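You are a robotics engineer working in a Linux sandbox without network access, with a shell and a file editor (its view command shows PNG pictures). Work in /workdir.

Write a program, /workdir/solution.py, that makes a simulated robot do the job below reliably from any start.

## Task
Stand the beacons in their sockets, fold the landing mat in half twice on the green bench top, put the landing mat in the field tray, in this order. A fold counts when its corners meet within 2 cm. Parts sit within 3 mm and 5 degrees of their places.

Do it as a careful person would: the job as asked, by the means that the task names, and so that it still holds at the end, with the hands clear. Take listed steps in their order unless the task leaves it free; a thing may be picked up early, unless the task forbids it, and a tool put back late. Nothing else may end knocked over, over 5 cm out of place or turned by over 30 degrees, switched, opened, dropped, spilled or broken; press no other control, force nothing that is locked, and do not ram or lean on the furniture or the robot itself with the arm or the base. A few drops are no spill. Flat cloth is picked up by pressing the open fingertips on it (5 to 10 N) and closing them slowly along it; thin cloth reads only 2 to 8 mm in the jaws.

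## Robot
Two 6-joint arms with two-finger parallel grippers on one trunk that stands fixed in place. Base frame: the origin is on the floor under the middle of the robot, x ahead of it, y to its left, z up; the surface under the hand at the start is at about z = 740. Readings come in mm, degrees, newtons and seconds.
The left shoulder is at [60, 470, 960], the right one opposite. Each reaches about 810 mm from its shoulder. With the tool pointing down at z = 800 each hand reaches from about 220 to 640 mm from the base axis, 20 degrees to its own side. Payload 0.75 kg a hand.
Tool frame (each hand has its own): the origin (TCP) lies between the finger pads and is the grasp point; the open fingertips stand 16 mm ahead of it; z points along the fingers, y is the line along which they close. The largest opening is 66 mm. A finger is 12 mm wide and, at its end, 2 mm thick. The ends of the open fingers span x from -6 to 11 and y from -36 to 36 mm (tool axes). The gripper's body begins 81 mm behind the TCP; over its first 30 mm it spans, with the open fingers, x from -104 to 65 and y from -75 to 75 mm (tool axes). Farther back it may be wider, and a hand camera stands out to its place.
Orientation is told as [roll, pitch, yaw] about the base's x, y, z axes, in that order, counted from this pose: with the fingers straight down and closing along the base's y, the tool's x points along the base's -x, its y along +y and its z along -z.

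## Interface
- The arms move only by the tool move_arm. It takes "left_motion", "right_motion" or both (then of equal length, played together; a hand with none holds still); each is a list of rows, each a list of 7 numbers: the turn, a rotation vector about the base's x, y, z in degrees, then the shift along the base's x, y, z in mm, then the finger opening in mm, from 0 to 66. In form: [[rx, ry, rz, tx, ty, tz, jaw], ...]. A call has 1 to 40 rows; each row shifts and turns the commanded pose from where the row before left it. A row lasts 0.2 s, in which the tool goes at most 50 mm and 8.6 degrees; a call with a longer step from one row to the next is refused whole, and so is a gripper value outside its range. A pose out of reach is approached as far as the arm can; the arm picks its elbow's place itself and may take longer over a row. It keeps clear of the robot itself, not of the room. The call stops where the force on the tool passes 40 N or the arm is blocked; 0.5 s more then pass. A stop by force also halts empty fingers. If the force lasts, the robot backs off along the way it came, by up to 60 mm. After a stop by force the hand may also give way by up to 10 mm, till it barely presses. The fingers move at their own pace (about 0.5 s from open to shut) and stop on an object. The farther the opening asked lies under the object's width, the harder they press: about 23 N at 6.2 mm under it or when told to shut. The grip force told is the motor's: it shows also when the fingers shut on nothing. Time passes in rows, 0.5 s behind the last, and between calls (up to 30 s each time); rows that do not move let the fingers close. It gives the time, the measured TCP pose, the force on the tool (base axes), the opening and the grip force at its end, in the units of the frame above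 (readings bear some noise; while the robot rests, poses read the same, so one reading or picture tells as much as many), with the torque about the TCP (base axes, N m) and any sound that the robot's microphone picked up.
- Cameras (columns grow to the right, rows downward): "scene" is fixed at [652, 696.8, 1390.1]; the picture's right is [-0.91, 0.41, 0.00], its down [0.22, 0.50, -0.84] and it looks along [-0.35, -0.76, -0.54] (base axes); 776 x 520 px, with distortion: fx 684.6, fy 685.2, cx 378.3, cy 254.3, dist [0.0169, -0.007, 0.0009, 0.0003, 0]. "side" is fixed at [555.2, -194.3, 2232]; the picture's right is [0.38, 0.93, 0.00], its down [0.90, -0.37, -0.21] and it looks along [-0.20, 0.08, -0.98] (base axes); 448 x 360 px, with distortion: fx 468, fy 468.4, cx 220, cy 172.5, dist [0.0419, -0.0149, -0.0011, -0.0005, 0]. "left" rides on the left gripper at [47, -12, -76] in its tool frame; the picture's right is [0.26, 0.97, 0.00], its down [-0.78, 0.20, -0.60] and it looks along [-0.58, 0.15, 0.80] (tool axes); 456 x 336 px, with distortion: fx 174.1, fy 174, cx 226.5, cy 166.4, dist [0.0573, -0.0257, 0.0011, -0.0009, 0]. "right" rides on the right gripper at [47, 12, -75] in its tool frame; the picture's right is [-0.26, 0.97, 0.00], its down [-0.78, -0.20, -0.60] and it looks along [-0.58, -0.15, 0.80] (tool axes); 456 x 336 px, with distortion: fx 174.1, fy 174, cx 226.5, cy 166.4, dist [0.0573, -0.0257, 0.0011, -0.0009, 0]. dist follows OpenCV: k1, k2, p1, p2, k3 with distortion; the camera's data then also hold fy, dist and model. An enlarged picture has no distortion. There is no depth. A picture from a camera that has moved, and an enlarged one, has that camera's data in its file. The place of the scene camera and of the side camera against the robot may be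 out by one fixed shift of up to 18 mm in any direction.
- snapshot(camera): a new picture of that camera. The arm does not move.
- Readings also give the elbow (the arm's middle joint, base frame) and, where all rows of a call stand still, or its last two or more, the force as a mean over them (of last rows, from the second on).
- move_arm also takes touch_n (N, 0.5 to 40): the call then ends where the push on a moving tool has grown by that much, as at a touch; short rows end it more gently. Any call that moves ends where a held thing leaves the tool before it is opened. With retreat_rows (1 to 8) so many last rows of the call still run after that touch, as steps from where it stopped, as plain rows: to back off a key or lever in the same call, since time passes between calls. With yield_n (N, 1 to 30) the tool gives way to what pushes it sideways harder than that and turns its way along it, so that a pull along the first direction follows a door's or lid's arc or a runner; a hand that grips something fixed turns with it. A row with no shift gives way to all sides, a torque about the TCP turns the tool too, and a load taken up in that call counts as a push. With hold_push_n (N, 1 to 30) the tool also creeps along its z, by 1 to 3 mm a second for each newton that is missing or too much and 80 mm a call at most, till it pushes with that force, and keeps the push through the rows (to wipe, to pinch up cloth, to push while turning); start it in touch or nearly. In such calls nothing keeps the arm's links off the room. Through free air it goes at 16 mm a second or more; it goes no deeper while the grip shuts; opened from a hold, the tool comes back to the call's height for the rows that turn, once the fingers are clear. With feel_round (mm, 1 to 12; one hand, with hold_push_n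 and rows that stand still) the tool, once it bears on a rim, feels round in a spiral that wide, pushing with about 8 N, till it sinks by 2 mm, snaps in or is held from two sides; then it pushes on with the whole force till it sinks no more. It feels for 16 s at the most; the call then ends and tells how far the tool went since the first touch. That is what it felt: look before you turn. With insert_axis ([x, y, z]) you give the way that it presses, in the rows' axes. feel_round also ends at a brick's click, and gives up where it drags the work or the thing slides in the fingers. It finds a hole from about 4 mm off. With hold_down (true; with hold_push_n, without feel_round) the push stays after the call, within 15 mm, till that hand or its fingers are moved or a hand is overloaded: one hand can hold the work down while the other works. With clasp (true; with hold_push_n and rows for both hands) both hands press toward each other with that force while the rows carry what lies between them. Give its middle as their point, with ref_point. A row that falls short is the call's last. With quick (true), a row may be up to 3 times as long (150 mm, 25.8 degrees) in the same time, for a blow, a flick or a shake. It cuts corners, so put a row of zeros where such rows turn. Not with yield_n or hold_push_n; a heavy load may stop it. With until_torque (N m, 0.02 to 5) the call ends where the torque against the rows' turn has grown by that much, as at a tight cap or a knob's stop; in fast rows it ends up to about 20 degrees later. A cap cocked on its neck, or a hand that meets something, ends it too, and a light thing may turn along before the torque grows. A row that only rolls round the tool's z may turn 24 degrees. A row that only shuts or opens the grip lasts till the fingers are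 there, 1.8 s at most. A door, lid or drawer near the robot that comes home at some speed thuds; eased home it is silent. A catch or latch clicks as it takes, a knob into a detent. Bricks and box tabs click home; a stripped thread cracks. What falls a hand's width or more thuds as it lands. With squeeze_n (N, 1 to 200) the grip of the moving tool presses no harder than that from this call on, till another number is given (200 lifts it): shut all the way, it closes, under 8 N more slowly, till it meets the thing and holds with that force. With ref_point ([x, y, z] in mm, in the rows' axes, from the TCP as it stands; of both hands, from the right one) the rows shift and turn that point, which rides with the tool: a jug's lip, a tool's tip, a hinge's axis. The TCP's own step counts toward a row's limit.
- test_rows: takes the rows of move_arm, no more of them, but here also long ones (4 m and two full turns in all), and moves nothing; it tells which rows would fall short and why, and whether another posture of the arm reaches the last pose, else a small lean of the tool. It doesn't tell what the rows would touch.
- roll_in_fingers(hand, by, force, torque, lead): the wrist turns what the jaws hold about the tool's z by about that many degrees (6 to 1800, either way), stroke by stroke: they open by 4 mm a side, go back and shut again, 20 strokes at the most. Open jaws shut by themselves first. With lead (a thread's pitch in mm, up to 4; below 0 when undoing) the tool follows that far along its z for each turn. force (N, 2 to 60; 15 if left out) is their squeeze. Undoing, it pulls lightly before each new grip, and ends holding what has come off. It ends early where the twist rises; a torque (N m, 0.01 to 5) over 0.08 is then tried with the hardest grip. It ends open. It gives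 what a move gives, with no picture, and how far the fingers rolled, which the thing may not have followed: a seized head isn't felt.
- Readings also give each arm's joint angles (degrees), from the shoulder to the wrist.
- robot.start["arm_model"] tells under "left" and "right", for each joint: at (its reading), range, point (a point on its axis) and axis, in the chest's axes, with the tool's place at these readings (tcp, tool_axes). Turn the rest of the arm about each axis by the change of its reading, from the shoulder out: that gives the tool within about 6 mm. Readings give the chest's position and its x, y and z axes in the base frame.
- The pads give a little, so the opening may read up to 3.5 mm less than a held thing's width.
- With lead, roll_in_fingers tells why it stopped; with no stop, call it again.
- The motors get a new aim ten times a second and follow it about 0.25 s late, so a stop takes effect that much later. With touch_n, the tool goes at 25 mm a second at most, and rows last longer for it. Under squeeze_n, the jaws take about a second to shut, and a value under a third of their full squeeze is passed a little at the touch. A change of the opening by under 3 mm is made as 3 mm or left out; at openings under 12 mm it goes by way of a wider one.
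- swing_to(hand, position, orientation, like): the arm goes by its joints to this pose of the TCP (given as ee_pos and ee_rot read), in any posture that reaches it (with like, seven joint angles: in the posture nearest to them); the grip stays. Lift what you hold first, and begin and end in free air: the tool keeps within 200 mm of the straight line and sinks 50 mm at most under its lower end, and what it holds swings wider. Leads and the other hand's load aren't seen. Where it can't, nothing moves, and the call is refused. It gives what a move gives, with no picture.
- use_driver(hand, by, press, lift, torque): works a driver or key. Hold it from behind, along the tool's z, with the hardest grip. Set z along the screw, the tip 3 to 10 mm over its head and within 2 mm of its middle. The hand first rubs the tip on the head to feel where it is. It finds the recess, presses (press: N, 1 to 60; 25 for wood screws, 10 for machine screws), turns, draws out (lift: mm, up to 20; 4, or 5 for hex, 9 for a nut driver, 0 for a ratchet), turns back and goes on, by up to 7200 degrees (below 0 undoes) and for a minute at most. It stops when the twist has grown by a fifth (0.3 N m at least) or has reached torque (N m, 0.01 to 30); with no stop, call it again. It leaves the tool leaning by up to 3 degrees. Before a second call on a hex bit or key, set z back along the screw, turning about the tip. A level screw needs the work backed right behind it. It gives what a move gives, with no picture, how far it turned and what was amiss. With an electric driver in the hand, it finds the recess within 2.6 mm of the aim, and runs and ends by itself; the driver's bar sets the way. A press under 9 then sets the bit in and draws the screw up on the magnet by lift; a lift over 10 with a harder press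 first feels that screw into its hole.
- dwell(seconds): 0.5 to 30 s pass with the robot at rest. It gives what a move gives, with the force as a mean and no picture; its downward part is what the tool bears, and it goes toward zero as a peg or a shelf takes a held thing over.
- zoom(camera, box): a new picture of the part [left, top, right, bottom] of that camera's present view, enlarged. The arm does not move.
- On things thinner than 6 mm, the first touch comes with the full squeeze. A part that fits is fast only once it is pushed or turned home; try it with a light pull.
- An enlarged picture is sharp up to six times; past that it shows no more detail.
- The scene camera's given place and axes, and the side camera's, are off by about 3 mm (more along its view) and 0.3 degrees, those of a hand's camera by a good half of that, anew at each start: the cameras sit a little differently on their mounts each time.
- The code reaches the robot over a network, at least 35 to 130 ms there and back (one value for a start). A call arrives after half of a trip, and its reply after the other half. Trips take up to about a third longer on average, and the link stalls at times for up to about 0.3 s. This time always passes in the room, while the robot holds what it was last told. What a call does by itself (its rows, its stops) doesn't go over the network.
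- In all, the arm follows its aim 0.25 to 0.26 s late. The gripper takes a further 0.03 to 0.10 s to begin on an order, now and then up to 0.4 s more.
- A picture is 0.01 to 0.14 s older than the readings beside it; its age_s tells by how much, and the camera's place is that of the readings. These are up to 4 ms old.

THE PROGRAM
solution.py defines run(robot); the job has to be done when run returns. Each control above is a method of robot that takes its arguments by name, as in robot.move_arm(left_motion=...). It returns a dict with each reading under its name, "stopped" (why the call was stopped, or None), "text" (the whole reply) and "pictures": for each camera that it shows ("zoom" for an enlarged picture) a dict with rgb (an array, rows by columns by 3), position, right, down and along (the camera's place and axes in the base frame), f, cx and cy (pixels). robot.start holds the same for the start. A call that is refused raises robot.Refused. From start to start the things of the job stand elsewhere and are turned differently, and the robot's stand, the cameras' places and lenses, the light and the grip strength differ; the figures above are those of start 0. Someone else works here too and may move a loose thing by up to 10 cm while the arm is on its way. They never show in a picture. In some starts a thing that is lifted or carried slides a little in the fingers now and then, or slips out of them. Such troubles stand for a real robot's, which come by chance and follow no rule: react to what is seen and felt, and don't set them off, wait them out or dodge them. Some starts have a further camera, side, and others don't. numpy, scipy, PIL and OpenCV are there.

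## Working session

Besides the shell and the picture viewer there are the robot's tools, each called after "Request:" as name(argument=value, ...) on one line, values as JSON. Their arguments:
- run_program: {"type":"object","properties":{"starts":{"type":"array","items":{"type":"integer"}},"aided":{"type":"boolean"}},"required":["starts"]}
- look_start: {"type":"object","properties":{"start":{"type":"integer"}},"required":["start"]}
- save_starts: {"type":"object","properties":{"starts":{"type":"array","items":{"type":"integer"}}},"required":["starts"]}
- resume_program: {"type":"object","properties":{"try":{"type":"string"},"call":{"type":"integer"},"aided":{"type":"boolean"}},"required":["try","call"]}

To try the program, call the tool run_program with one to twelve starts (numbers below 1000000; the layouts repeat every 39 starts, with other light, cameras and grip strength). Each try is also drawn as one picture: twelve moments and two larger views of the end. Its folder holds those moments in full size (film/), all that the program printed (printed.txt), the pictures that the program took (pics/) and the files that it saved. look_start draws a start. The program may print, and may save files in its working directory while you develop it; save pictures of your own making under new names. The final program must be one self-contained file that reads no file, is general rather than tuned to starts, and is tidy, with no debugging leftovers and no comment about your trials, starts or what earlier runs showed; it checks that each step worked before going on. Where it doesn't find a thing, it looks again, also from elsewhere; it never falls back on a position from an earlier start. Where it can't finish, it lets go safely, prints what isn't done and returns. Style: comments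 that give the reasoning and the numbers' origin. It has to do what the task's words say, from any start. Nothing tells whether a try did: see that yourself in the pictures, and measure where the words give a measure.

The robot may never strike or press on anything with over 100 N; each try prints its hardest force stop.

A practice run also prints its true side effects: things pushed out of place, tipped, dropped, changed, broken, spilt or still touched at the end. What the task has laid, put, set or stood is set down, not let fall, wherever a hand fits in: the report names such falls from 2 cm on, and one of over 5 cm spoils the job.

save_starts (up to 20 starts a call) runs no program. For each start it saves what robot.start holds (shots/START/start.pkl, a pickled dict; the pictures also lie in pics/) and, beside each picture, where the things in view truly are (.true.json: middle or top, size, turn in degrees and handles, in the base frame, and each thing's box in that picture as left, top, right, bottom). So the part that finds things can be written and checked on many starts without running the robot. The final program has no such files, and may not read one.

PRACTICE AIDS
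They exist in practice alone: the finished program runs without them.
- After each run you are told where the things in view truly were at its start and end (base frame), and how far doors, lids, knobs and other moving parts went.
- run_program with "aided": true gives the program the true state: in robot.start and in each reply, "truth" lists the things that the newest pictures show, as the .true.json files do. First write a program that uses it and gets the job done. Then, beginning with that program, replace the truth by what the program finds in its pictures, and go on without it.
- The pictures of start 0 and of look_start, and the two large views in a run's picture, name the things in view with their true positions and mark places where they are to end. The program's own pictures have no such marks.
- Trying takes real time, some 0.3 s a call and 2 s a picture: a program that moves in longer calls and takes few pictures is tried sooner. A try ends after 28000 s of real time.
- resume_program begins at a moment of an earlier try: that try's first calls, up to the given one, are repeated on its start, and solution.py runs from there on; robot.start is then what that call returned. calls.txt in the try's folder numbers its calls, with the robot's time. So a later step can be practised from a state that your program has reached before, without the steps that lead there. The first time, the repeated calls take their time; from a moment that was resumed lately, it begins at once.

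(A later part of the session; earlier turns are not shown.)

```bash
cd /workdir && for s in 17 3 6 7 20 11 14 16 19 24 33; do echo "== $s"; grep -E '^(VAR|FOLD1|F1 |BEFORE|HANG|HELD|LIFT|F2=|IN=|S0=|PINCH|GAVE)' runs/030_start$s/log.txt | cut -c1-170; done; sed -n '/def fold_again/,/def stow/p' dev/old_60_030.py
```

```text
== 17
VAR inset 13.0 low 4 jaws2 66.0 second (6, 22, 54) over 58
PINCH [('left', 1.8, 22.2, 15, [342, 251, 760]), ('right', 1.8, 22.3, 14, [329, -47, 757])]
BEFORE [[396, 235, 10], [399, -101, 6], [419, -110, 0], [413, 239, 1]] tips [[393, 223, 4], [394, -94, 3]] far 348 open 0.42
F1 [[411, 240, 1], [435, -94, 11], [422, -109, 0], [412, 241, 0]] tips [[242, 620, 311], [241, -617, 314]] far 349 open 0.44
FOLD1 err [-1, -1, 1] [13, 15, 11] open 0.44
PINCH [('left', 2.0, 22.0, -1, [287, -81, 758]), ('right', 2.0, 21.4, -12, [414, -73, 760])]
BEFORE [[419, 62, 2], [419, 30, 25], [407, 33, 7], [416, 59, 0]] tips [[277, 28, 4], [401, 35, 4]] far 28 open 0.19
F2= [[1, -1, 2], [8, 15, 1], [-9, -5, 15], [-1, -8, 0]] at [419, 99] spread 30 flat 26 open 0.19
PINCH [('right', 0.0, 16.6, 0, [358, -29, 762])]
PINCH [('right', 2.2, 14.0, 3, [359, -26, 757])]
IN= [[-25, 7, 6], [20, 14, 13], [10, -15, 16], [-4, -6, 4]] at [477, -422] spread 46 flat 46 open 0.15
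== 3
VAR inset 13.0 low 9 jaws2 66.0 second (9, 3, 0) over 44
PINCH [('left', 1.8, 20.7, 15, [271, 209, 759]), ('right', 1.6, 20.5, 15, [361, -99, 759])]
BEFORE [[448, 243, 14], [441, -98, 13], [457, -106, 0], [457, 248, 0]] tips [[448, 233, 8], [444, -95, 8]] far 354 open 0.43
F1 [[457, 246, 6], [471, -93, 6], [462, -105, 0], [454, 250, 0]] tips [[243, 621, 312], [239, -619, 314]] far 355 open 0.45
FOLD1 err [3, -4, 6] [9, 12, 6] open 0.45
PINCH [('left', 2.2, 19.7, 6, [333, -83, 755]), ('right', 2.2, 20.1, -14, [459, -67, 761])]
BEFORE [[439, 79, 0], [443, 64, 32], [434, 77, 15], [441, 77, 0]] tips [[302, 64, 7], [426, 78, 9]] far 16 open 0.17
F2= [[8, -13, 1], [-8, 27, 9], [-7, 2, 15], [8, -15, 0]] at [433, 93] spread 46 flat 45 open 0.21
PINCH [('right', 2.0, 21.2, 0, [398, -43, 761])]
IN= [[-21, 5, 4], [19, 11, 4], [20, -9, 16], [-18, -7, 4]] at [467, -422] spread 44 flat 42 open 0.17
== 6
VAR inset 13.0 low 4 jaws2 56.0 second (11, 14, 40) over 44
PINCH [('left', 1.6, 18.6, 13, [280, 307, 759]), ('right', 1.6, 18.5, 16, [306, 13, 758])]
BEFORE [[392, 214, 13], [420, -107, 18], [444, -104, 7], [405, 233, 4]] tips [[392, 208, 3], [418, -86, 3]] far 339 open 0.41
F1 [[400, 227, 2], [439, -104, 12], [444, -104, 11], [402, 236, 0]] tips [[244, 621, 315], [242, -619, 311]] far 343 open 0.43
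FOLD1 err [-2, -9, 2] [-5, 0, 1] open 0.43
PINCH [('left', 1.9, 19.2, 4, [299, -94, 757]), ('right', 1.6, 18.3, -11, [432, -81, 757])]
BEFORE [[375, 72, 6], [417, 27, 22], [436, 30, 17], [382, 74, 0]] tips [[291, 19, 10], [423, 33, 13]] far 71 open 0.19
F2= [[-26, 13, 0], [14, -8, 4], [28, -15, 9], [-15, 10, 0]] at [401, 72] spread 61 flat 60 open 0.2
PINCH [('right', 0.0, 19.5, 2, [325, -54, 760])]
PINCH [('right', 1.9, 19.2, 3, [327, -50, 760])]
IN= [[-25, 5, 5], [8, -1, 8], [29, -14, 15], [-12, 10, 4]] at [473, -417] spread 59 flat 58 open 0.17
== 7
VAR inset 13.0 low 9 jaws2 56.0 second (6, 22, 54) over 58
PINCH [('left', 1.6, 20.4, 16, [328, 281, 759]), ('right', 1.6, 19.8, 17, [336, -19, 758])]
BEFORE [[438, 226, 18], [442, -84, 27], [457, -108, 0], [448, 243, 0]] tips [[436, 214, 10], [440, -88, 9]] far 350 open 0.45
F1 [[447, 231, 7], [457, -92, 5], [457, -108, 0], [449, 242, 0]] tips [[243, 618, 315], [239, -618, 318]] far 349 open 0.45
FOLD1 err [-2, -11, 7] [0, 16, 5] open 0.45
PINCH [('left', 1.9, 20.6, 6, [315, -82, 757]), ('right', 1.9, 20.2, -14, [441, -75, 761])]
BEFORE [[424, 60, 1], [416, 37, 17], [427, 38, 11], [428, 63, 0]] tips [[286, 35, 12], [409, 42, 7]] far 27 open 0.19
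F2= [[2, -2, 1], [-10, 1, 3], [3, 1, 8], [6, 1, 0]] at [423, 61] spread 16 flat 16 open 0.19
PINCH [('right', 2.5, 19.6, 1, [349, -70, 759])]
IN= [[4, -2, 5], [-9, 0, 5], [5, -4, 15], [-1, 7, 4]] at [494, -408] spread 18 flat 15 open 0.18
== 20
VAR inset 13.0 low 4 jaws2 56.0 second (9, 3, 0) over 58
PINCH [('left', 1.5, 20.0, 14, [338, 246, 758]), ('right', 1.9, 20.0, 18, [324, -49, 760])]
BEFORE [[425, 230, 10], [428, -107, 15], [450, -110, 5], [438, 239, 0]] tips [[424, 223, 3], [430, -91, 3]] far 349 open 0.46
F1 [[432, 236, 11], [432, -110, 12], [450, -110, 6], [439, 241, 0]] tips [[240, 618, 313], [243, -624, 318]] far 351 open 0.46
FOLD1 err [-7, -5, 11] [-18, 0, 6] open 0.46
PINCH [('left', 1.9, 20.2, 4, [307, -93, 760]), ('right', 1.9, 20.4, -13, [435, -81, 759])]
BEFORE [[434, 84, 2], [419, 81, 8], [432, 82, 8], [438, 84, 0]] tips [[294, 71, 8], [421, 81, 8]] far 10 open 0.2
F2= [[4, -6, 1], [-16, 6, 16], [3, 7, 11], [9, -6, 0]] at [429, 85] spread 32 flat 28 open 0.22
PINCH [('right', 2.2, 20.2, 1, [368, -47, 758])]
IN= [[-8, -4, 4], [-10, 9, 17], [9, 5, 13], [9, -11, 4]] at [492, -452] spread 31 flat 28 open 0.2
== 11
VAR inset 9.0 low 9 jaws2 66.0 second (11, 14, 40) over 44
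PINCH [('left', 1.7, 19.0, 11, [307, 282, 759]), ('right', 1.7, 18.7, 14, [291, -27, 758])]
BEFORE [[452, 224, 13], [451, -102, 8], [469, -108, 0], [460, 231, 0]] tips [[451, 222, 9], [453, -90, 9]] far 338 open 0.47
F1 [[458, 231, 1], [464, -103, 13], [469, -109, 0], [457, 236, 0]] tips [[241, 619, 314], [241, -619, 316]] far 345 open 0.47
FOLD1 err [1, -5, 1] [-5, 6, 13] open 0.47
PINCH [('left', 1.9, 19.3, 5, [326, -91, 760]), ('right', 2.1, 19.8, -13, [454, -72, 761])]
BEFORE [[423, 64, 1], [419, 48, 18], [415, 53, 5], [425, 65, 0]] tips [[282, 23, 50], [406, 52, 7]] far 16 open 0.18
F2= [[5, -4, 1], [-6, 10, 9], [-7, -3, 15], [7, -3, 0]] at [420, 68] spread 21 flat 18 open 0.2
PINCH [('right', 1.7, 19.2, 2, [377, -65, 761])]
IN= [[-6, 11, 4], [2, 16, 9], [18, -16, 18], [-15, -10, 4]] at [440, -378] spread 39 flat 36 open 0.16
== 14
VAR inset 9.0 low 4 jaws2 66.0 second (6, 22, 54) over 44
PINCH [('left', 1.6, 17.4, 10, [328, 223, 758]), ('right', 1.6, 17.3, 12, [300, -87, 760])]
BEFORE [[407, 226, 7], [401, -112, 8], [420, -123, 3], [428, 233, 0]] tips [[409, 221, 5], [400, -109, 3]] far 356 open 0.42
F1 [[444, 227, 0], [439, -108, 8], [424, -123, 0], [427, 234, 0]] tips [[242, 621, 310], [242, -618, 318]] far 356 open 0.46
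FOLD1 err [17, -7, 0] [15, 15, 8] open 0.46
PINCH [('left', 1.9, 17.8, 6, [299, -95, 755]), ('right', 1.9, 17.7, -11, [432, -84, 759])]
BEFORE [[395, 87, 0], [381, 46, 25], [358, 30, 2], [386, 84, 0]] tips [[254, 43, 27], [384, 57, 4]] far 60 open 0.2
F2= [[16, 14, 0], [-3, 12, 16], [-16, -36, 2], [4, 10, 0]] at [381, 72] spread 59 flat 59 open 0.2
PINCH [('right', 1.9, 17.7, 2, [350, -60, 759])]
IN= [[-6, 25, 4], [10, 3, 18], [-2, -37, 9], [-2, 9, 4]] at [427, -446] spread 62 flat 62 open 0.17
== 16
VAR inset 9.0 low 9 jaws2 66.0 second (9, 3, 0) over 58
PINCH [('left', 0.0, 26.0, 9, [268, 293, 755]), ('right', 1.8, 19.8, 11, [344, -12, 757])]
PINCH [('left', 1.8, 20.0, 9, [286, 293, 760])]
BEFORE [[377, 242, 13], [388, -96, 26], [400, -103, 0], [390, 254, 1]] tips [[378, 240, 8], [385, -89, 8]] far 357 open 0.41
F1 [[385, 245, 4], [420, -95, 11], [400, -103, 0], [390, 255, 0]] tips [[237, 623, 304], [245, -619, 314]] far 358 open 0.42
FOLD1 err [-5, -10, 4] [20, 8, 11] open 0.42
PINCH [('left', 1.9, 19.8, 5, [280, -78, 760]), ('right', 1.8, 19.6, -13, [404, -68, 759])]
BEFORE [[391, 54, 4], [370, 54, 23], [319, -26, 29], [381, 69, 0]] tips [[240, 54, 19], [362, 66, 9]] far 116 open 0.18
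F2= [[21, 6, 4], [6, 50, 5], [-39, -74, 25], [13, 17, 0]] at [367, 45] spread 133 flat 132 open 0.21
GAVE UP fold 2
== 19
VAR inset 9.0 low 4 jaws2 56.0 second (11, 14, 40) over 58
PINCH [('left', 1.8, 22.8, 10, [303, 222, 759]), ('right', 1.6, 22.8, 10, [349, -91, 759])]
BEFORE [[421, 237, 5], [420, -100, 24], [439, -111, 0], [436, 242, 0]] tips [[420, 232, 4], [420, -104, 4]] far 352 open 0.42
F1 [[435, 234, 8], [453, -102, 2], [441, -111, 0], [437, 242, 5]] tips [[241, 620, 311], [240, -619, 318]] far 352 open 0.47
FOLD1 err [-2, -8, 3] [12, 9, 2] open 0.47
PINCH [('left', 2.1, 22.7, 6, [313, -88, 758]), ('right', 2.1, 22.8, -12, [436, -80, 758])]
BEFORE [[420, 64, 1], [430, 47, 14], [422, 54, 3], [430, 67, 0]] tips [[295, 52, 8], [413, 56, 0]] far 15 open 0.19
F2= [[-8, -14, 1], [5, 30, 4], [4, 2, 8], [0, -19, 0]] at [433, 88] spread 50 flat 49 open 0.22
PINCH [('right', 1.8, 23.1, 1, [364, -43, 759])]
IN= [[-26, -1, 6], [-10, 44, 5], [39, -18, 7], [-3, -26, 4]] at [460, -393] spread 79 flat 79 open 0.21
== 24
VAR inset 9.0 low 9 jaws2 56.0 second (6, 22, 54) over 44
PINCH [('left', 1.8, 20.1, 10, [363, 266, 759]), ('right', 1.6, 20.0, 10, [285, -41, 761])]
BEFORE [[419, 226, 10], [410, -105, 11], [424, -115, 5], [430, 233, 0]] tips [[418, 220, 8], [408, -98, 10]] far 348 open 0.45
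F1 [[427, 231, 7], [406, -112, 10], [423, -116, 9], [429, 235, 0]] tips [[241, 618, 311], [240, -616, 317]] far 351 open 0.45
FOLD1 err [-2, -4, 7] [-17, 4, 1] open 0.45
PINCH [('left', 1.8, 20.3, 4, [277, -95, 756]), ('right', 2.1, 19.4, -13, [408, -85, 757])]
BEFORE [[397, 99, 0], [396, 50, 24], [405, 66, 2], [410, 96, 0]] tips [[265, 57, 21], [393, 69, 2]] far 30 open 0.18
F2= [[-8, 25, 0], [-5, -33, 20], [7, -14, 5], [6, 22, 0]] at [405, 72] spread 62 flat 59 open 0.18
PINCH [('right', 1.8, 20.3, 0, [343, -43, 759])]
IN= [[-15, 19, 5], [8, -22, 39], [17, -18, 6], [-9, 21, 4]] at [479, -416] spread 59 flat 50 open 0.16
== 33
VAR inset 9.0 low 4 jaws2 56.0 second (9, 3, 0) over 44
PINCH [('left', 0.0, 17.6, 12, [323, 317, 760]), ('right', 1.7, 22.1, 11, [279, 10, 758])]
PINCH [('left', 1.9, 22.5, 11, [335, 312, 760])]
BEFORE [[357, 245, 4], [370, -89, 27], [392, -99, 0], [370, 259, 0]] tips [[356, 241, 4], [371, -86, 4]] far 358 open 0.39
F1 [[373, 245, 4], [414, -93, 5], [392, -99, 0], [371, 259, 0]] tips [[242, 616, 308], [240, -617, 315]] far 358 open 0.39
FOLD1 err [2, -13, 4] [22, 6, 5] open 0.39
PINCH [('left', 1.9, 22.9, 5, [267, -73, 758]), ('right', 1.9, 22.9, -13, [400, -77, 759])]
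BEFORE [[370, 85, 5], [359, 87, 21], [347, 91, 6], [374, 95, 0]] tips [[225, 94, 27], [356, 93, 8]] far 27 open 0.17
F2= [[11, -19, 5], [-14, 40, 0], [-12, -11, 6], [16, -10, 0]] at [358, 105] spread 64 flat 64 open 0.21
PINCH [('right', 1.7, 23.7, 0, [294, -23, 756])]
IN= [[12, -10, 9], [-32, 35, 10], [10, -11, 8], [9, -14, 4]] at [448, -393] spread 64 flat 64 open 0.19
    def fold_again(self, strip):
        """The right hand cannot reach the strip's left end, so the strip is first drawn to the right."""
        rig = self.rig
        holds = self.end_holds(strip)
        rig.go({side: hold.pose(130).shifted([0, 110 * OUTWARD[side], 0]) for side, hold in holds.items()}, step=48.0)
        DEV['down'] = True  #DEV
        holds = self.pincher.take(holds)
        DEV['down'] = False; brief(rig, 'EASED', 'right')  #DEV
        hold, grip = holds["right"], rig.tips("right")[:2]
        offsets = {"left": 0.985 * (rig.tips("left")[:2] - grip), "right": 0.0}

        def both(point, height):
            return {side: reaching(side, at_height(point + offsets[side], BENCH + height),
                                   tool_axes(heading_of(hold.along), holds[side].lean), sideways=True) for side in SIDES}

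        drawn = grip - (grip[1] + 168) * hold.inward
        self.move([both((grip + drawn) / 2, 60), both(drawn, 120)], step=20.0)
        dev_state(rig, 'DRAWN', hands=['right'])  #DEV
        targets = {"right": (drawn + 215 * hold.inward - hold.inset * hold.along, hold.inward + hold.along)}
        self.fold_over(targets, MAT - 8 - hold.bite,
                       lambda back, height: both(targets["right"][0] + hold.inset * hold.along - back * hold.inward, height))

    def squeeze(self, tip, inward, by, floor=BENCH, sides=SIDES):
        """With the outer finger on a corner that stands out, close the fingers by `by`."""
        rig, jaws = self.rig, float(np.clip(by + 12, 46, 62))
        options = [(side, Hold(tip + jaws / 2 * inward, sense * left_of(inward), inward, 0.0, jaws=jaws, floor=floor, on_edge=False).within_reach(side))
                   for side in sides for sense in (1, -1) if sense * left_of(inward) @ unit(tip - SHOULDER[side][:2]) > -0.3]
        side, hold = min(options, key=lambda o: abs(o[1].lean) + 20 * max(0, 18 - reach_to_spare(o[0], o[1].pose())))
        self.pincher.level(self.pincher.come_down({side: hold}))
        brief(rig, 'DOWN %s %s %.0f' % (side, rnd(inward, 2), jaws), side)  #DEV
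        rest = max(jaws - by, 12.0)
        rig.play({side: [(np.zeros(3), np.zeros(3), jaw) for jaw in (*np.arange(jaws - 4, rest + 2, -4), rest, rest, rest)]},
                 hold_push_n=PUSH, insert_axis=DOWN)
        brief(rig, 'SHUT %.0f' % rig.opening(side), side)  #DEV
        rig.rise([side], 70, 20.0)
        self.room.forget_mat()

    # ---- into the tray

    def stow(self, packet, outward):
```

```bash
cd /workdir && cat src/10_geometry.py src/30_rig.py
```

```text
import copy
import itertools
import re
from functools import cached_property
from typing import NamedTuple

import cv2
import numpy as np
from scipy.spatial.transform import Rotation

# Lengths are in mm, angles in degrees, forces in N; places are in the base frame.
BENCH = 740.0            # height of the bench top, from the task
TIP = 16.0               # the fingertips stand this far ahead of the TCP
WIDE = 66.0              # largest opening
UPPER_ARM, FOREARM, WRIST = 305.8, 300.0, 199.7   # link lengths, from the arm model
SHOULDER = {"left": np.array([60.0, 470.0, 960.0]), "right": np.array([60.0, -470.0, 960.0])}
STAND_FRONT, STAND_TOP = 173.0, 846.0             # the robot's own stand, triangulated in pictures
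FINGERS_DOWN = np.diag([-1.0, 1.0, -1.0])         # tool axes at roll = pitch = yaw = 0
UP = np.array([0.0, 0.0, 1.0])


class Pose(NamedTuple):
    """Place of a TCP and the tool's axes (as columns)."""
    p: np.ndarray
    R: np.ndarray

    def shifted(self, by):
        return Pose(self.p + by, self.R)


def unit(v):
    v = np.asarray(v, float)
    return v / max(np.linalg.norm(v), 1e-9)


def norm(v):
    return np.linalg.norm(v, axis=-1)


def at_height(xy, z):
    return np.array([xy[0], xy[1], z], float)


def way(angle):
    """Level unit vector (x, y) of a heading."""
    return np.array([np.cos(np.radians(angle)), np.sin(np.radians(angle))])


def heading_of(v):
    return float(np.degrees(np.arctan2(v[1], v[0])))


def wrap(angle):
    return (angle + 180.0) % 360.0 - 180.0


def left_of(v):
    """The (x, y) vector or vectors turned a quarter turn to the left."""
    return np.stack([-v[..., 1], v[..., 0]], -1)


def turn(vector):
    return Rotation.from_rotvec(vector, degrees=True).as_matrix()


def turn_vector(R):
    return Rotation.from_matrix(R).as_rotvec(degrees=True)


def tool_axes(heading, lean=0.0):
    """Fingers down, the hand camera looking toward `heading`, the fingertips leaning that way by
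    `lean`. The lean is about the closing line, so both fingertips stay at one height."""
    return Rotation.from_euler("yz", [-lean, heading], degrees=True).as_matrix() @ FINGERS_DOWN


def tips_at(point, R):
    """The pose that has the middle between the fingertips at `point`."""
    return Pose(np.asarray(point, float) - TIP * R[:, 2], R)


def reach_to_spare(side, pose):
    """How much farther out the wrist could go. Joint 2 ends with the upper arm 9 degrees above
    level, which shortens the reach for wrists below that line."""
    d = pose.p - WRIST * pose.R[:, 2] - SHOULDER[side]
    out = np.hypot(d[0], d[1])
    if d[2] > out * np.tan(np.radians(9.0)):
        return UPPER_ARM + FOREARM - np.hypot(out, d[2])
    elbow = UPPER_ARM * way(9.0)
    if out < elbow[0]:
        return FOREARM
    return FOREARM - np.hypot(out - elbow[0], d[2] - elbow[1])


def reaching(side, point, R, sideways=False):
    """The pose with the fingertips at `point` and the axes R, tipped away from the shoulder (or
    only along y) by as little as brings it well within reach."""
    axis = at_height(-left_of(unit((point - SHOULDER[side])[:2] * [not sideways, 1])), 0)
    poses = [tips_at(point, turn(tilt * axis) @ R) for tilt in range(0, 57, 4)]
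    return next((pose for pose in poses if reach_to_spare(side, pose) > 20), poses[-1])


# The hand's bulk as boxes in tool axes: finger rail, hand camera, the housing opposite it, wrist.
HAND_BOXES = np.array([[(-35, -76, -125), (30, 76, -81)], [(30, -32, -100), (66, 32, -60)],
                       [(-104, -28, -150), (-35, 28, -81)], [(-40, -45, -230), (40, 45, -125)]], float)
HAND = np.array([corner for low, high in HAND_BOXES for corner in itertools.product(*zip(low, high))])


def stand_clearance(pose):
    corners = pose.p + HAND @ pose.R.T
    return np.maximum(corners[:, 0] - STAND_FRONT, corners[:, 2] - STAND_TOP).min()


def gap_between(a, b):
    """The gap between two hands, from a grid of points in each to the boxes of the other."""
    grid = np.array(list(itertools.product(np.linspace(0, 1, 6), repeat=3)))
    body = np.vstack([low + (high - low) * grid for low, high in HAND_BOXES])

    def one_way(a, b):
        points = ((a.p + body @ a.R.T - b.p) @ b.R)[:, None]
        return norm(points - np.clip(points, HAND_BOXES[:, 0], HAND_BOXES[:, 1])).min()
    return min(one_way(a, b), one_way(b, a))


def elbow_of(side, pose):
    """The elbow's place (elbow up) for a pose."""
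    d = pose.p - WRIST * pose.R[:, 2] - SHOULDER[side]
    out, far = np.hypot(d[0], d[1]), min(norm(d), UPPER_ARM + FOREARM - 1)
    rise = np.arctan2(d[2], out) + np.arccos((UPPER_ARM**2 + far**2 - FOREARM**2) / (2 * UPPER_ARM * far))
    return SHOULDER[side] + UPPER_ARM * at_height(np.cos(rise) * d[:2] / out, np.sin(rise))


def arm_balls(side, pose):
    """Balls (x, y, z, radius) that cover an arm, to tell what it hides from a camera."""
    wrist, elbow = pose.p - WRIST * pose.R[:, 2], elbow_of(side, pose)
    balls = [(*(a + (b - a) * t), 55.0)
             for a, b in ((SHOULDER[side] - 110 * UP, SHOULDER[side]), (SHOULDER[side], elbow), (elbow, wrist))
             for t in np.linspace(0, 1, 8)]
    hand = [(0, 0, -170, 55), (0, 0, -120, 55), (0, 50, -100, 50), (0, -50, -100, 50), (-75, 0, -120, 55),
            (45, 0, -85, 32), (0, 35, -50, 42), (0, -35, -50, 42), (0, 25, -5, 30), (0, -25, -5, 30)]
    return np.array(balls + [(*(pose.p + pose.R @ ball[:3]), ball[3]) for ball in hand])


def hidden(eye, points, balls):
    """Which points an eye cannot see for the balls or for the robot's stand."""
    d = points - eye
    far = norm(d)
    d = d / far[:, None]
    out = np.zeros(len(points), bool)
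    for *middle, radius in balls:
        to = np.array(middle) - eye
        along = d @ to
        out |= (along > 0) & (along < far + radius) & (to @ to - along**2 < radius**2)
    if eye[2] > STAND_TOP:
        crossing = eye[0] + d[:, 0] * (STAND_TOP - eye[2]) / np.minimum(d[:, 2], -1e-6)
        out |= crossing < STAND_FRONT + 4
    return out


# ---------------------------------------------------------------- the robot

SIDES = ("left", "right")
OUTWARD = {"left": 1, "right": -1}
LOST = "the held thing left the tool"      # two reasons for which the robot ends a call
SHORT = "out of reach"


class Trouble(Exception):
    """A step did not work; the text says which."""


class Rig:
    """The arms and cameras. Poses given to it and taken from it are true poses in the frame of
    the main fixed camera; it keeps, for each hand, how far the readings lie from those."""

    def __init__(self, robot):
        self.robot = robot
        self.readings = robot.start
        pictures = robot.start["pictures"]
        if "scene" not in pictures: pictures = {n: robot.snapshot(camera=n)["pictures"][n] for n in ("side", "scene")}  #DEV
        if "clock" not in robot.start: self.readings = robot.dwell(seconds=0.5)  #DEV
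        self.fixed = {name: View(pictures[name]) for name in ("side", "scene") if name in pictures}
        self.fixed_fits = {}
        self.jaw = dict.fromkeys(SIDES, WIDE)
        self.error = {side: Pose(np.zeros(3), np.eye(3)) for side in SIDES}
        self.located = dict.fromkeys(SIDES, False)

    def read_pose(self, side):
        R = Rotation.from_euler("xyz", self.readings[side + "_ee_rot"], degrees=True).as_matrix() @ FINGERS_DOWN
        return Pose(np.array(self.readings[side + "_ee_pos"], float), R)

    def pose(self, side):
        read, error = self.read_pose(side), self.error[side]
        return Pose(read.p + error.p, error.R @ read.R)

    def tips(self, side):
        pose = self.pose(side)
        return pose.p + TIP * pose.R[:, 2]

    def opening(self, side):
        return self.readings[side + "_opening"]

    def play(self, rows, **options):
        """One call of move_arm with rows of (turn, shift, jaw) for each hand; returns why it ended early."""
        motions = {side + "_motion": [[*map(float, w), *map(float, d), float(jaw)] for w, d, jaw in some]
                   for side, some in rows.items()}
        self.readings = self.robot.move_arm(**motions, **options)
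        for side, some in rows.items():
            self.jaw[side] = some[-1][2]
        log_move(self, rows, options)  #DEV
        return self.readings["stopped"] or next((why for why in (LOST, SHORT) if why in self.readings["text"]), None)

    def follow(self, paths, step=40.0, jaws=None, **options):
        """Move the hands together through lists of poses, `step` mm a row at the most. Rows are
        reckoned from the measured pose, so the joints' lag does not pile up. A pose out of reach
        ends the robot's call; the path then goes on with the next one."""
        last = {side: self.pose(side) for side in paths}
        rows, legs_done = {side: [] for side in paths}, []
        jaws = {**self.jaw, **(jaws or {})}
        for number, goals in enumerate(zip(*paths.values()), 1):
            legs = {side: (turn_vector(goal.R @ last[side].R.T), goal.p - last[side].p)
                    for side, goal in zip(paths, goals)}
            count = int(max(max(norm(w) / 8.0, norm(d) / step) for w, d in legs.values())) + 1
            for side, (w, d) in legs.items():
                rows[side] += [(w / count, d / count, jaws[side])] * count
            legs_done += [number] * count
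            last = dict(zip(paths, goals))
        for first in range(0, len(legs_done), 40):
            why = self.play({side: some[first:first + 40] for side, some in rows.items()}, **options)
            if why == SHORT:
                row = re.search(r"row (\d+)", self.readings["text"])
                done = legs_done[min(first + (int(row.group(1)) if row else 40), len(legs_done)) - 1]
                return self.follow({side: path[done:] for side, path in paths.items()}, step, jaws, **options)
            if why:
                return why
        return None

    def go(self, goals, **options):
        return self.follow({side: [goal] for side, goal in goals.items()}, **options)

    def go_apart(self, goals, **options):
        """Both hands to new poses, well apart while they turn."""
        wide = {side: np.array([0.0, 90.0 * OUTWARD[side], 0.0]) for side in SIDES}
        return self.follow({side: [self.pose(side).shifted(wide[side]), goal.shifted(wide[side]), goal]
                            for side, goal in goals.items()}, step=48.0, **options)

    def settle(self, goals, within=1.5, degrees=0.5, tries=3):
        """Joint friction leaves the tool short of its aim; repeating the rest closes in on it."""
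        for _ in range(tries):
            off = {side: goal for side, goal in goals.items()
                   if norm(goal.p - self.pose(side).p) > within
                   or norm(turn_vector(goal.R @ self.pose(side).R.T)) > degrees}
            if not off or self.go(off):
                break

    def set_jaws(self, jaws, **options):
        return self.play({side: [(np.zeros(3), np.zeros(3), jaw)] for side, jaw in jaws.items()}, **options)

    def hold_still(self, sides, rows, **options):
        return self.play({side: [(np.zeros(3), np.zeros(3), self.jaw[side])] * rows for side in sides}, **options)

    def rise(self, sides, height, step=25.0):
        """Straight up until the fingertips are that high over the bench. After a press the command
        lies up to 30 mm under the tool, and a call ends when something comes off the fingers, so
        one move may not get there."""
        goals = {side: self.pose(side).shifted((BENCH + height - self.tips(side)[2]) * UP) for side in sides}
        for _ in range(4):
            low = {side: goal for side, goal in goals.items() if self.pose(side).p[2] < goal.p[2] - 3 - height / 8}
            if not low:
                break
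            self.go(low, step=step)

    def lift(self, sides, by, step=25.0):
        self.rise(sides, min(self.tips(side)[2] for side in sides) - BENCH + by, step)

    def park(self, sides=SIDES):
        """Straight up, then out beside the shoulders, where the arms hide nothing on the bench."""
        for _ in range(3):
            paths = {}
            for side in sides:
                now, out = self.pose(side), np.sign(SHOULDER[side][1])
                goal = Pose(np.array([235.0, 625.0 * out, 1050.0]), tool_axes(0))
                if norm(goal.p - now.p) > 40:
                    up = now.shifted(UP * max(0.0, 900.0 - now.p[2]))
                    via = Pose(np.array([340.0, 420.0 * out, 1030.0]), goal.R) if now.p[1] * out < 420 else goal
                    paths[side] = [up, via, goal]
            if paths:
                self.follow(paths, step=48.0)

    def balls(self, sides=SIDES):
        return np.vstack([arm_balls(side, self.pose(side)) for side in sides])

    def fixed_view(self, name, around=None):
        """A new picture from a fixed camera, enlarged on the points `around` if given."""
        if around is None:
            reply = self.robot.snapshot(camera=name)
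            view = View(reply["pictures"][name], name)
        else:
            whole = self.fixed[name]
            uv = np.clip(whole.project(around), 0, whole.size)
            half = np.clip((np.ptp(uv, axis=0) / whole.size).max(), 1 / 6, 1) * whole.size / 2
            middle = np.clip((uv.min(0) + uv.max(0)) / 2, half, whole.size - half)
            reply = self.robot.zoom(camera=name, box=[int(x) for x in (*(middle - half), *(middle + half))])
            view = View(reply["pictures"]["zoom"], name)
        log_truth(reply)  #DEV
        if name in self.fixed_fits:
            fit = self.fixed_fits[name]
            view.correct(turn(fit.turn), fit.shift, view.eye)
        view.blind = arm_shadow(view, self.balls())
        return view

    def hand_view(self, side, marks=None, load=None):
        """A new picture from a hand's camera, and the fit that places it among the marks. A good
        fit renews the hand's error: readings are off by up to 6 degrees and, with the fixed
        camera's own shift, 20 mm; from pose to pose that changes by about 1.5 degrees and 4 mm."""
        reply = self.robot.snapshot(camera=side)
        view = View(reply["pictures"][side], side)
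        log_truth(reply)  #DEV
        read, error = self.read_pose(side), self.error[side]
        shadow = finger_shadow(view, read, self.opening(side))
        view.correct(error.R, error.p, read.p)
        view.blind = shadow | arm_shadow(view, self.balls([s for s in SIDES if s != side]))
        if marks is None:
            return view, None
        if load is not None:
            view.blind |= shadow_of(view, load)
        pivot, doubt = read.p + error.p, (1.5, 4.0) if self.located[side] else (4.0, 10.0)
        fit = locate(view, marks, pivot, doubt)
        if fit.met.sum() < 0.6 * fit.in_sight.sum():     # perhaps caught on the wrong edges
            others = [locate(view, marks, pivot, doubt, first=first) for first in doubt[0] * np.r_[np.eye(3), -np.eye(3)]]
            fit = max([fit] + others, key=lambda f: f.met.sum())
        good = fit.met.sum() >= max(20, 0.3 * fit.in_sight.sum())
        if good:
            view.correct(turn(fit.turn), fit.shift, pivot)
            self.error[side] = Pose(error.p + fit.shift, turn(fit.turn) @ error.R)
            self.located[side] = True
        log_fit(self, side + ('' if good else '_BAD'), view, marks, fit)  #DEV
        return view, fit if good else None
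```

```bash
cd /workdir; for s in 11 14 16 20 24 3; do echo "== $s"; grep -E '^(VAR|IN=|JIG|S[0-9]=|F2=)' runs/028_start$s/log.txt | cut -c1-170; done; sed -n '/def square_up/,$p;/def jig/,$p' dev/old_60_028.py | head -40; grep -n -i jig -A12 dev/e20.py | head -50; for s in 1 11 14 16 17 19 20 33 6; do echo "== $s"; grep -E '^(VAR|IN=|G[0-9]=|F2=)' runs/027_start$s/log.txt | cut -c1-170; done; ls runs/028_start11/k*
```

```text
== 11
VAR 54.0 -8.0 back 65
F2= [[5, -17, 2], [-1, 17, 5], [5, 29, 0], [-8, -29, 0]] at [434, 48] spread 60 flat 60 open 0.17
S0= [[5, 2, 2], [-3, 2, 7], [5, 11, 1], [-6, -14, 0]] at [431, 55] spread 27 flat 27 open 0.15
S1= [[3, -4, 4], [-2, 0, 9], [4, 7, 1], [-6, -3, 0]] at [431, 49] spread 14 flat 14 open 0.13
IN= [[-1, -24, 7], [1, 35, 22], [9, 16, 18], [-10, -28, 4]] at [505, -459] spread 66 flat 64 open 0.17
JIG [[553, -334, 16], [528, -326, 4], [542, -318, 6], [550, -334, 4]] tips [[238, 617, 327], [244, -619, 316]] far 17 open 0.1
JIG= [[10, -6, 16], [-15, 2, 4], [-1, 10, 6], [7, -6, 4]] at [544, -328] spread 29 flat 26 open 0.1
== 14
VAR 66.0 -8.0 back 65
F2= [[2, -27, 13], [-15, 25, 4], [13, 32, 0], [0, -30, 0]] at [413, 18] spread 62 flat 62 open 0.16
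S0= [[3, -21, 10], [-15, 20, 3], [12, 24, 0], [-1, -24, 0]] at [413, 11] spread 50 flat 50 open 0.16
S1= [[6, -8, 5], [-16, 17, 6], [8, 5, 0], [2, -13, 0]] at [414, 13] spread 36 flat 35 open 0.16
IN= [[12, -17, 5], [-28, 41, 19], [13, 6, 17], [4, -30, 4]] at [473, -473] spread 78 flat 77 open 0.18
JIG [[542, -384, 4], [492, -375, 16], [542, -382, 9], [542, -397, 4]] tips [[234, 622, 301], [246, -619, 315]] far 15 open 0.1
JIG= [[13, 1, 4], [-37, 10, 16], [13, 3, 9], [12, -13, 4]] at [530, -384] spread 56 flat 55 open 0.1
== 16
VAR 66.0 3.0 back 65
F2= [[8, -34, 11], [-5, 20, 21], [-3, 39, 0], [0, -25, 0]] at [419, 23] spread 75 flat 74 open 0.17
S0= [[6, -32, 11], [-3, 14, 1], [-1, 42, 0], [-3, -23, 0]] at [421, 18] spread 75 flat 74 open 0.17
S1= [[2, -31, 11], [2, 18, 9], [1, 35, 0], [-5, -23, 0]] at [422, 12] spread 67 flat 66 open 0.17
IN= [[5, 2, 4], [13, 17, 19], [7, 11, 5], [-24, -29, 4]] at [475, -404] spread 61 flat 59 open 0.13
JIG [[539, -330, 4], [535, -323, 14], [543, -330, 8], [520, -355, 4]] tips [[239, 614, 328], [243, -620, 313]] far 34 open 0.11
JIG= [[5, 5, 4], [1, 12, 14], [9, 5, 8], [-14, -21, 4]] at [535, -335] spread 37 flat 35 open 0.11
== 20
VAR 66.0 3.0 plain 50
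F2= [[2, -22, 5], [-5, 18, 14], [2, 35, 1], [0, -30, 0]] at [415, 61] spread 65 flat 65 open 0.18
S0= [[2, -13, 4], [-7, 8, 11], [2, 27, 1], [2, -21, 0]] at [415, 60] spread 48 flat 48 open 0.16
S1= [[5, -6, 2], [-5, 6, 11], [1, 11, 1], [-1, -11, 0]] at [416, 64] spread 22 flat 22 open 0.14
IN= [[-45, 21, 6], [-4, 35, 16], [24, 20, 9], [26, -75, 4]] at [453, -438] spread 119 flat 119 open 0.15
JIG [[491, -379, 5], [494, -379, 18], [555, -384, 12], [521, -487, 4]] tips [[236, 613, 319], [245, -621, 311]] far 108 open 0.12
JIG= [[-24, 28, 5], [-21, 28, 18], [40, 23, 12], [6, -80, 4]] at [515, -407] spread 112 flat 112 open 0.12
== 24
VAR 66.0 -8.0 plain 65
F2= [[9, -35, 6], [-2, 27, 2], [0, 39, 10], [-8, -31, 0]] at [422, 60] spread 76 flat 76 open 0.17
S0= [[8, -29, 5], [0, 22, 2], [1, 36, 3], [-10, -29, 0]] at [424, 58] spread 67 flat 67 open 0.17
S1= [[9, -24, 5], [1, 19, 1], [0, 33, 2], [-9, -27, 0]] at [424, 55] spread 61 flat 61 open 0.17
IN= [[2, -13, 7], [6, 13, 6], [1, 24, 6], [-9, -25, 4]] at [491, -456] spread 50 flat 50 open 0.14
JIG [[549, -347, 7], [537, -344, 23], [543, -341, 12], [545, -341, 5]] tips [[243, 618, 324], [243, -620, 317]] far 7 open 0.08
JIG= [[5, -4, 7], [-7, -1, 23], [0, 2, 12], [2, 2, 5]] at [543, -343] spread 20 flat 12 open 0.08
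== 3
VAR 66.0 3.0 back 50
F2= [[8, -15, 1], [-4, 14, 14], [-3, 15, 6], [0, -15, 0]] at [451, 42] spread 34 flat 32 open 0.17
S0= [[0, -1, 1], [2, -5, 13], [4, 10, 1], [-5, -5, 0]] at [449, 39] spread 19 flat 18 open 0.15
S1= [[4, -5, 1], [-1, -6, 6], [1, 10, 1], [-5, 0, 0]] at [448, 37] spread 17 flat 16 open 0.15
IN= [[7, -14, 6], [8, 37, 18], [-2, 23, 10], [-14, -46, 4]] at [498, -464] spread 86 flat 85 open 0.17
JIG [[337, -487, 9], [305, -489, 32], [235, -499, 43], [361, -544, 43]] tips [[242, 621, 326], [236, -623, 303]] far 133 open 0.1
JIG= [[27, 18, 9], [-5, 16, 32], [-75, 6, 43], [52, -39, 43]] at [309, -505] spread 134 flat 134 open 0.1
    def square_up(self, stack):
        """Slide the open corners into the tray's corner, whose walls stop each layer at one place."""
        rig, tray = self.rig, self.room.tray
        diagonal = unit(tray.ahead + left_of(tray.ahead))
        corner = tray.middle + 120 * np.sqrt(2) * diagonal
        start, end = stack - DEV['jig'] * diagonal, corner - 27 * diagonal
        R = tool_axes(heading_of(diagonal) - 90)
        pose = tips_at(at_height(start, BENCH + 4), R)
        rig.go({"right": pose.shifted(90 * UP)}, step=48.0, jaws={"right": 0})
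        rig.hand_view("right", self.room.marks)
        for height in (50, 28):
            rig.go({"right": pose.shifted(height * UP)})
        rig.hold_still(["right"], 14, hold_push_n=3, insert_axis=DOWN)
        brief(rig, 'JDOWN', 'right')  #DEV
        for _ in range(3):
            rest = at_height(end - rig.tips("right")[:2], 0)
            if norm(rest) > 3:
                rig.go({"right": rig.pose("right").shifted(rest)}, step=8.0, hold_push_n=3, insert_axis=DOWN)
        brief(rig, 'JPUSHED', 'right'); say('  corner', rnd(corner))  #DEV
        rig.rise(["right"], 80, 20.0)
9:    DEV['flop2'] = 0; DEV['jig'] = (50, 65)[n // 6]
10:    say('VAR', DEV['jaws2'], DEV['outside2'], 'back' if DEV['back2'] else 'plain', DEV['jig'])
11-    rig = Rig(robot); room = Room(rig); room.survey(); set_frame(room, room.look_at_mat())
12-    Beacons(rig, room).run(); say('BEACONS done', rig.readings['clock'])
13-    f = Folding(rig, room)
14-    f.fold_once()
15-    strip = f.look((180, -300), (560, 200)); t = own(); dev_state(rig, 'F1', (250, -250), (470, 130))
16-    say('FOLD1 err', rnd(t[0] - t[3]), rnd(t[1] - t[2]), 'open', opened())
17-    f.fold_again(strip)
18-    def look(tag, low=(190, -200), high=(540, 220)):
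19-        packet = f.look(low, high); c = own()[:, :2].mean(0) - 40; dev_state(rig, tag, c - 100, c + 100); report(tag + '='); return packet
20-    packet = look('F2'); say('F2 rel tips', rnd(own() - [*DEV['tips']['right'][:2], 0]))
21-    if spread(own()) > 80: raise Trouble('fold 2')
22-    for k in range(2):
--
29:    f.square_up(own()[:, :2].mean(0)); look('JIG', c - 140, c + 140); room.look_at_tray()
== 1
VAR ('d', 'v') 0 30.0
F2= [[11, -2, 3], [-9, -4, 0], [-4, 15, 10], [1, -9, 3]] at [447, 9] spread 26 flat 25 open 0.19
G0= [[9, 0, 10], [0, 0, 0], [-14, 7, 6], [6, -6, 2]] at [438, 13] spread 25 flat 24 open 0.18
G1= [[10, 1, 3], [3, -5, 0], [-14, 8, 8], [0, -4, 4]] at [431, 18] spread 25 flat 25 open 0.17
IN= [[13, -5, 5], [-4, 7, 5], [-13, 4, 15], [3, -6, 8]] at [443, -392] spread 29 flat 27 open 0.16
== 11
VAR ('d', 'v') 8 30.0
F2= [[2, 2, 12], [-10, -6, 0], [10, 1, 9], [-3, 2, 8]] at [469, 6] spread 23 flat 22 open 0.19
G0= [[-6, 7, 1], [-1, 1, 0], [10, 2, 0], [-4, -9, 5]] at [453, -7] spread 19 flat 18 open 0.16
G1= [[-5, 7, 1], [-1, 0, 0], [10, 1, 0], [-4, -9, 6]] at [454, -7] spread 19 flat 18 open 0.16
IN= [[-6, -3, 10], [-7, 5, 8], [12, 7, 4], [1, -10, 8]] at [432, -414] spread 21 flat 20 open 0.15
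== 14
VAR ('x', 'y') 8 30.0
F2= [[39, 1, 1], [14, -15, 1], [-25, 7, 0], [-27, 8, 0]] at [428, 15] spread 66 flat 66 open 0.2
G0= [[17, -6, 0], [11, -16, 0], [-9, 9, 0], [-20, 13, 0]] at [443, 14] spread 42 flat 42 open 0.18
G1= [[21, -24, 24], [2, -8, 0], [-6, 13, 0], [-17, 19, 0]] at [442, 16] spread 63 flat 58 open 0.18
IN= [[41, -30, 29], [-10, -16, 5], [-13, 19, 4], [-18, 27, 4]] at [414, -437] spread 86 flat 82 open 0.16
== 16
VAR ('xo', 'yo') 8 30.0
F2= [[25, 7, 0], [-31, -7, 0], [-5, -7, 1], [11, 6, 0]] at [440, 6] spread 57 flat 57 open 0.19
G0= [[20, 9, 0], [-10, -5, 0], [-9, -9, 5], [-1, 5, 0]] at [438, 4] spread 33 flat 33 open 0.18
G1= [[6, 15, 0], [-5, -1, 0], [2, 2, 3], [-4, -15, 2]] at [437, -12] spread 32 flat 32 open 0.16
IN= [[4, 19, 4], [-5, -3, 4], [5, -1, 9], [-5, -16, 5]] at [445, -410] spread 35 flat 35 open 0.16
== 17
VAR ('x', 'y') 0 30.0
F2= [[1, -5, 18], [0, -10, 9], [7, 18, 23], [-9, -2, 11]] at [421, 19] spread 32 flat 29 open 0.19
G0= [[11, -5, 14], [6, -8, 5], [-11, 16, 7], [-6, -2, 18]] at [425, 20] spread 31 flat 30 open 0.18
G1= [[-1, 7, 9], [6, -1, 1], [-1, -1, 12], [-4, -6, 17]] at [419, 24] spread 20 flat 13 open 0.17
IN= [[5, 9, 16], [6, -1, 9], [-8, 1, 22], [-4, -8, 24]] at [447, -389] spread 21 flat 19 open 0.16
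== 19
VAR ('d', 'v') 8 38.0
F2= [[16, 11, 9], [-19, -19, 0], [10, -4, 2], [-6, 11, 0]] at [447, -3] spread 47 flat 46 open 0.17
G0= [[4, 9, 4], [-8, -4, 0], [1, -14, 4], [3, 10, 0]] at [444, -6] spread 25 flat 24 open 0.16
G1= [[5, 9, 4], [-8, -4, 0], [0, -14, 4], [4, 10, 0]] at [444, -6] spread 25 flat 24 open 0.16
IN= [[3, 10, 9], [-4, 4, 4], [5, -20, 7], [-3, 7, 4]] at [440, -429] spread 30 flat 30 open 0.14
== 20
VAR ('xo', 'yo') 0 38.0
F2= [[17, -2, 11], [-18, -17, 9], [6, 11, 0], [-5, 9, 11]] at [449, 12] spread 38 flat 38 open 0.18
G0= [[11, 1, 1], [-9, -17, 1], [1, 9, 5], [-2, 7, 9]] at [447, 9] spread 28 flat 28 open 0.16
G1= [[8, -8, 1], [-13, -10, 0], [6, 5, 2], [-1, 13, 7]] at [451, 0] spread 26 flat 25 open 0.14
IN= [[-2, -6, 5], [-3, -2, 4], [8, 1, 8], [-3, 7, 11]] at [452, -476] spread 14 flat 13 open 0.13
== 33
VAR ('xo', 'yo') 8 38.0
F2= [[31, 13, 14], [-16, -27, 0], [-7, 10, 0], [-7, 5, 1]] at [406, 0] spread 63 flat 61 open 0.18
G0= [[10, 9, 6], [-15, -27, 0], [2, 12, 0], [3, 5, 0]] at [409, 0] spread 44 flat 44 open 0.16
G1= [[10, -8, 14], [-15, -19, 0], [2, 16, 0], [3, 12, 0]] at [409, 5] spread 39 flat 39 open 0.16
IN= [[7, -14, 8], [-17, -1, 4], [6, 10, 4], [3, 5, 6]] at [439, -420] spread 28 flat 27 open 0.14
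== 6
VAR ('d', 'v') 0 38.0
F2= [[-4, 10, 17], [-13, -1, 0], [18, -1, 6], [0, -9, 6]] at [412, 9] spread 32 flat 31 open 0.17
G0= [[-15, -3, 16], [1, 20, 0], [9, -10, 1], [4, -8, 5]] at [404, -6] spread 31 flat 30 open 0.15
G1= [[-16, -4, 17], [6, 15, 0], [6, -8, 2], [4, -4, 5]] at [399, -3] spread 33 flat 28 open 0.15
IN= [[-12, 1, 22], [0, 19, 4], [5, -11, 6], [7, -9, 6]] at [438, -434] spread 30 flat 29 open 0.13
runs/028_start11/k01_LAID.pkl
runs/028_start11/k02_BEFORE.pkl
runs/028_start11/k03_F1.pkl
runs/028_start11/k04_HELD2.pkl
runs/028_start11/k05_BEFORE2.pkl
runs/028_start11/k06_F2.pkl
runs/028_start11/k07_S0.pkl
runs/028_start11/k08_S1.pkl
runs/028_start11/k09_SPINE.pkl
runs/028_start11/k10_IN.pkl
runs/028_start11/k11_JIG.pkl
```

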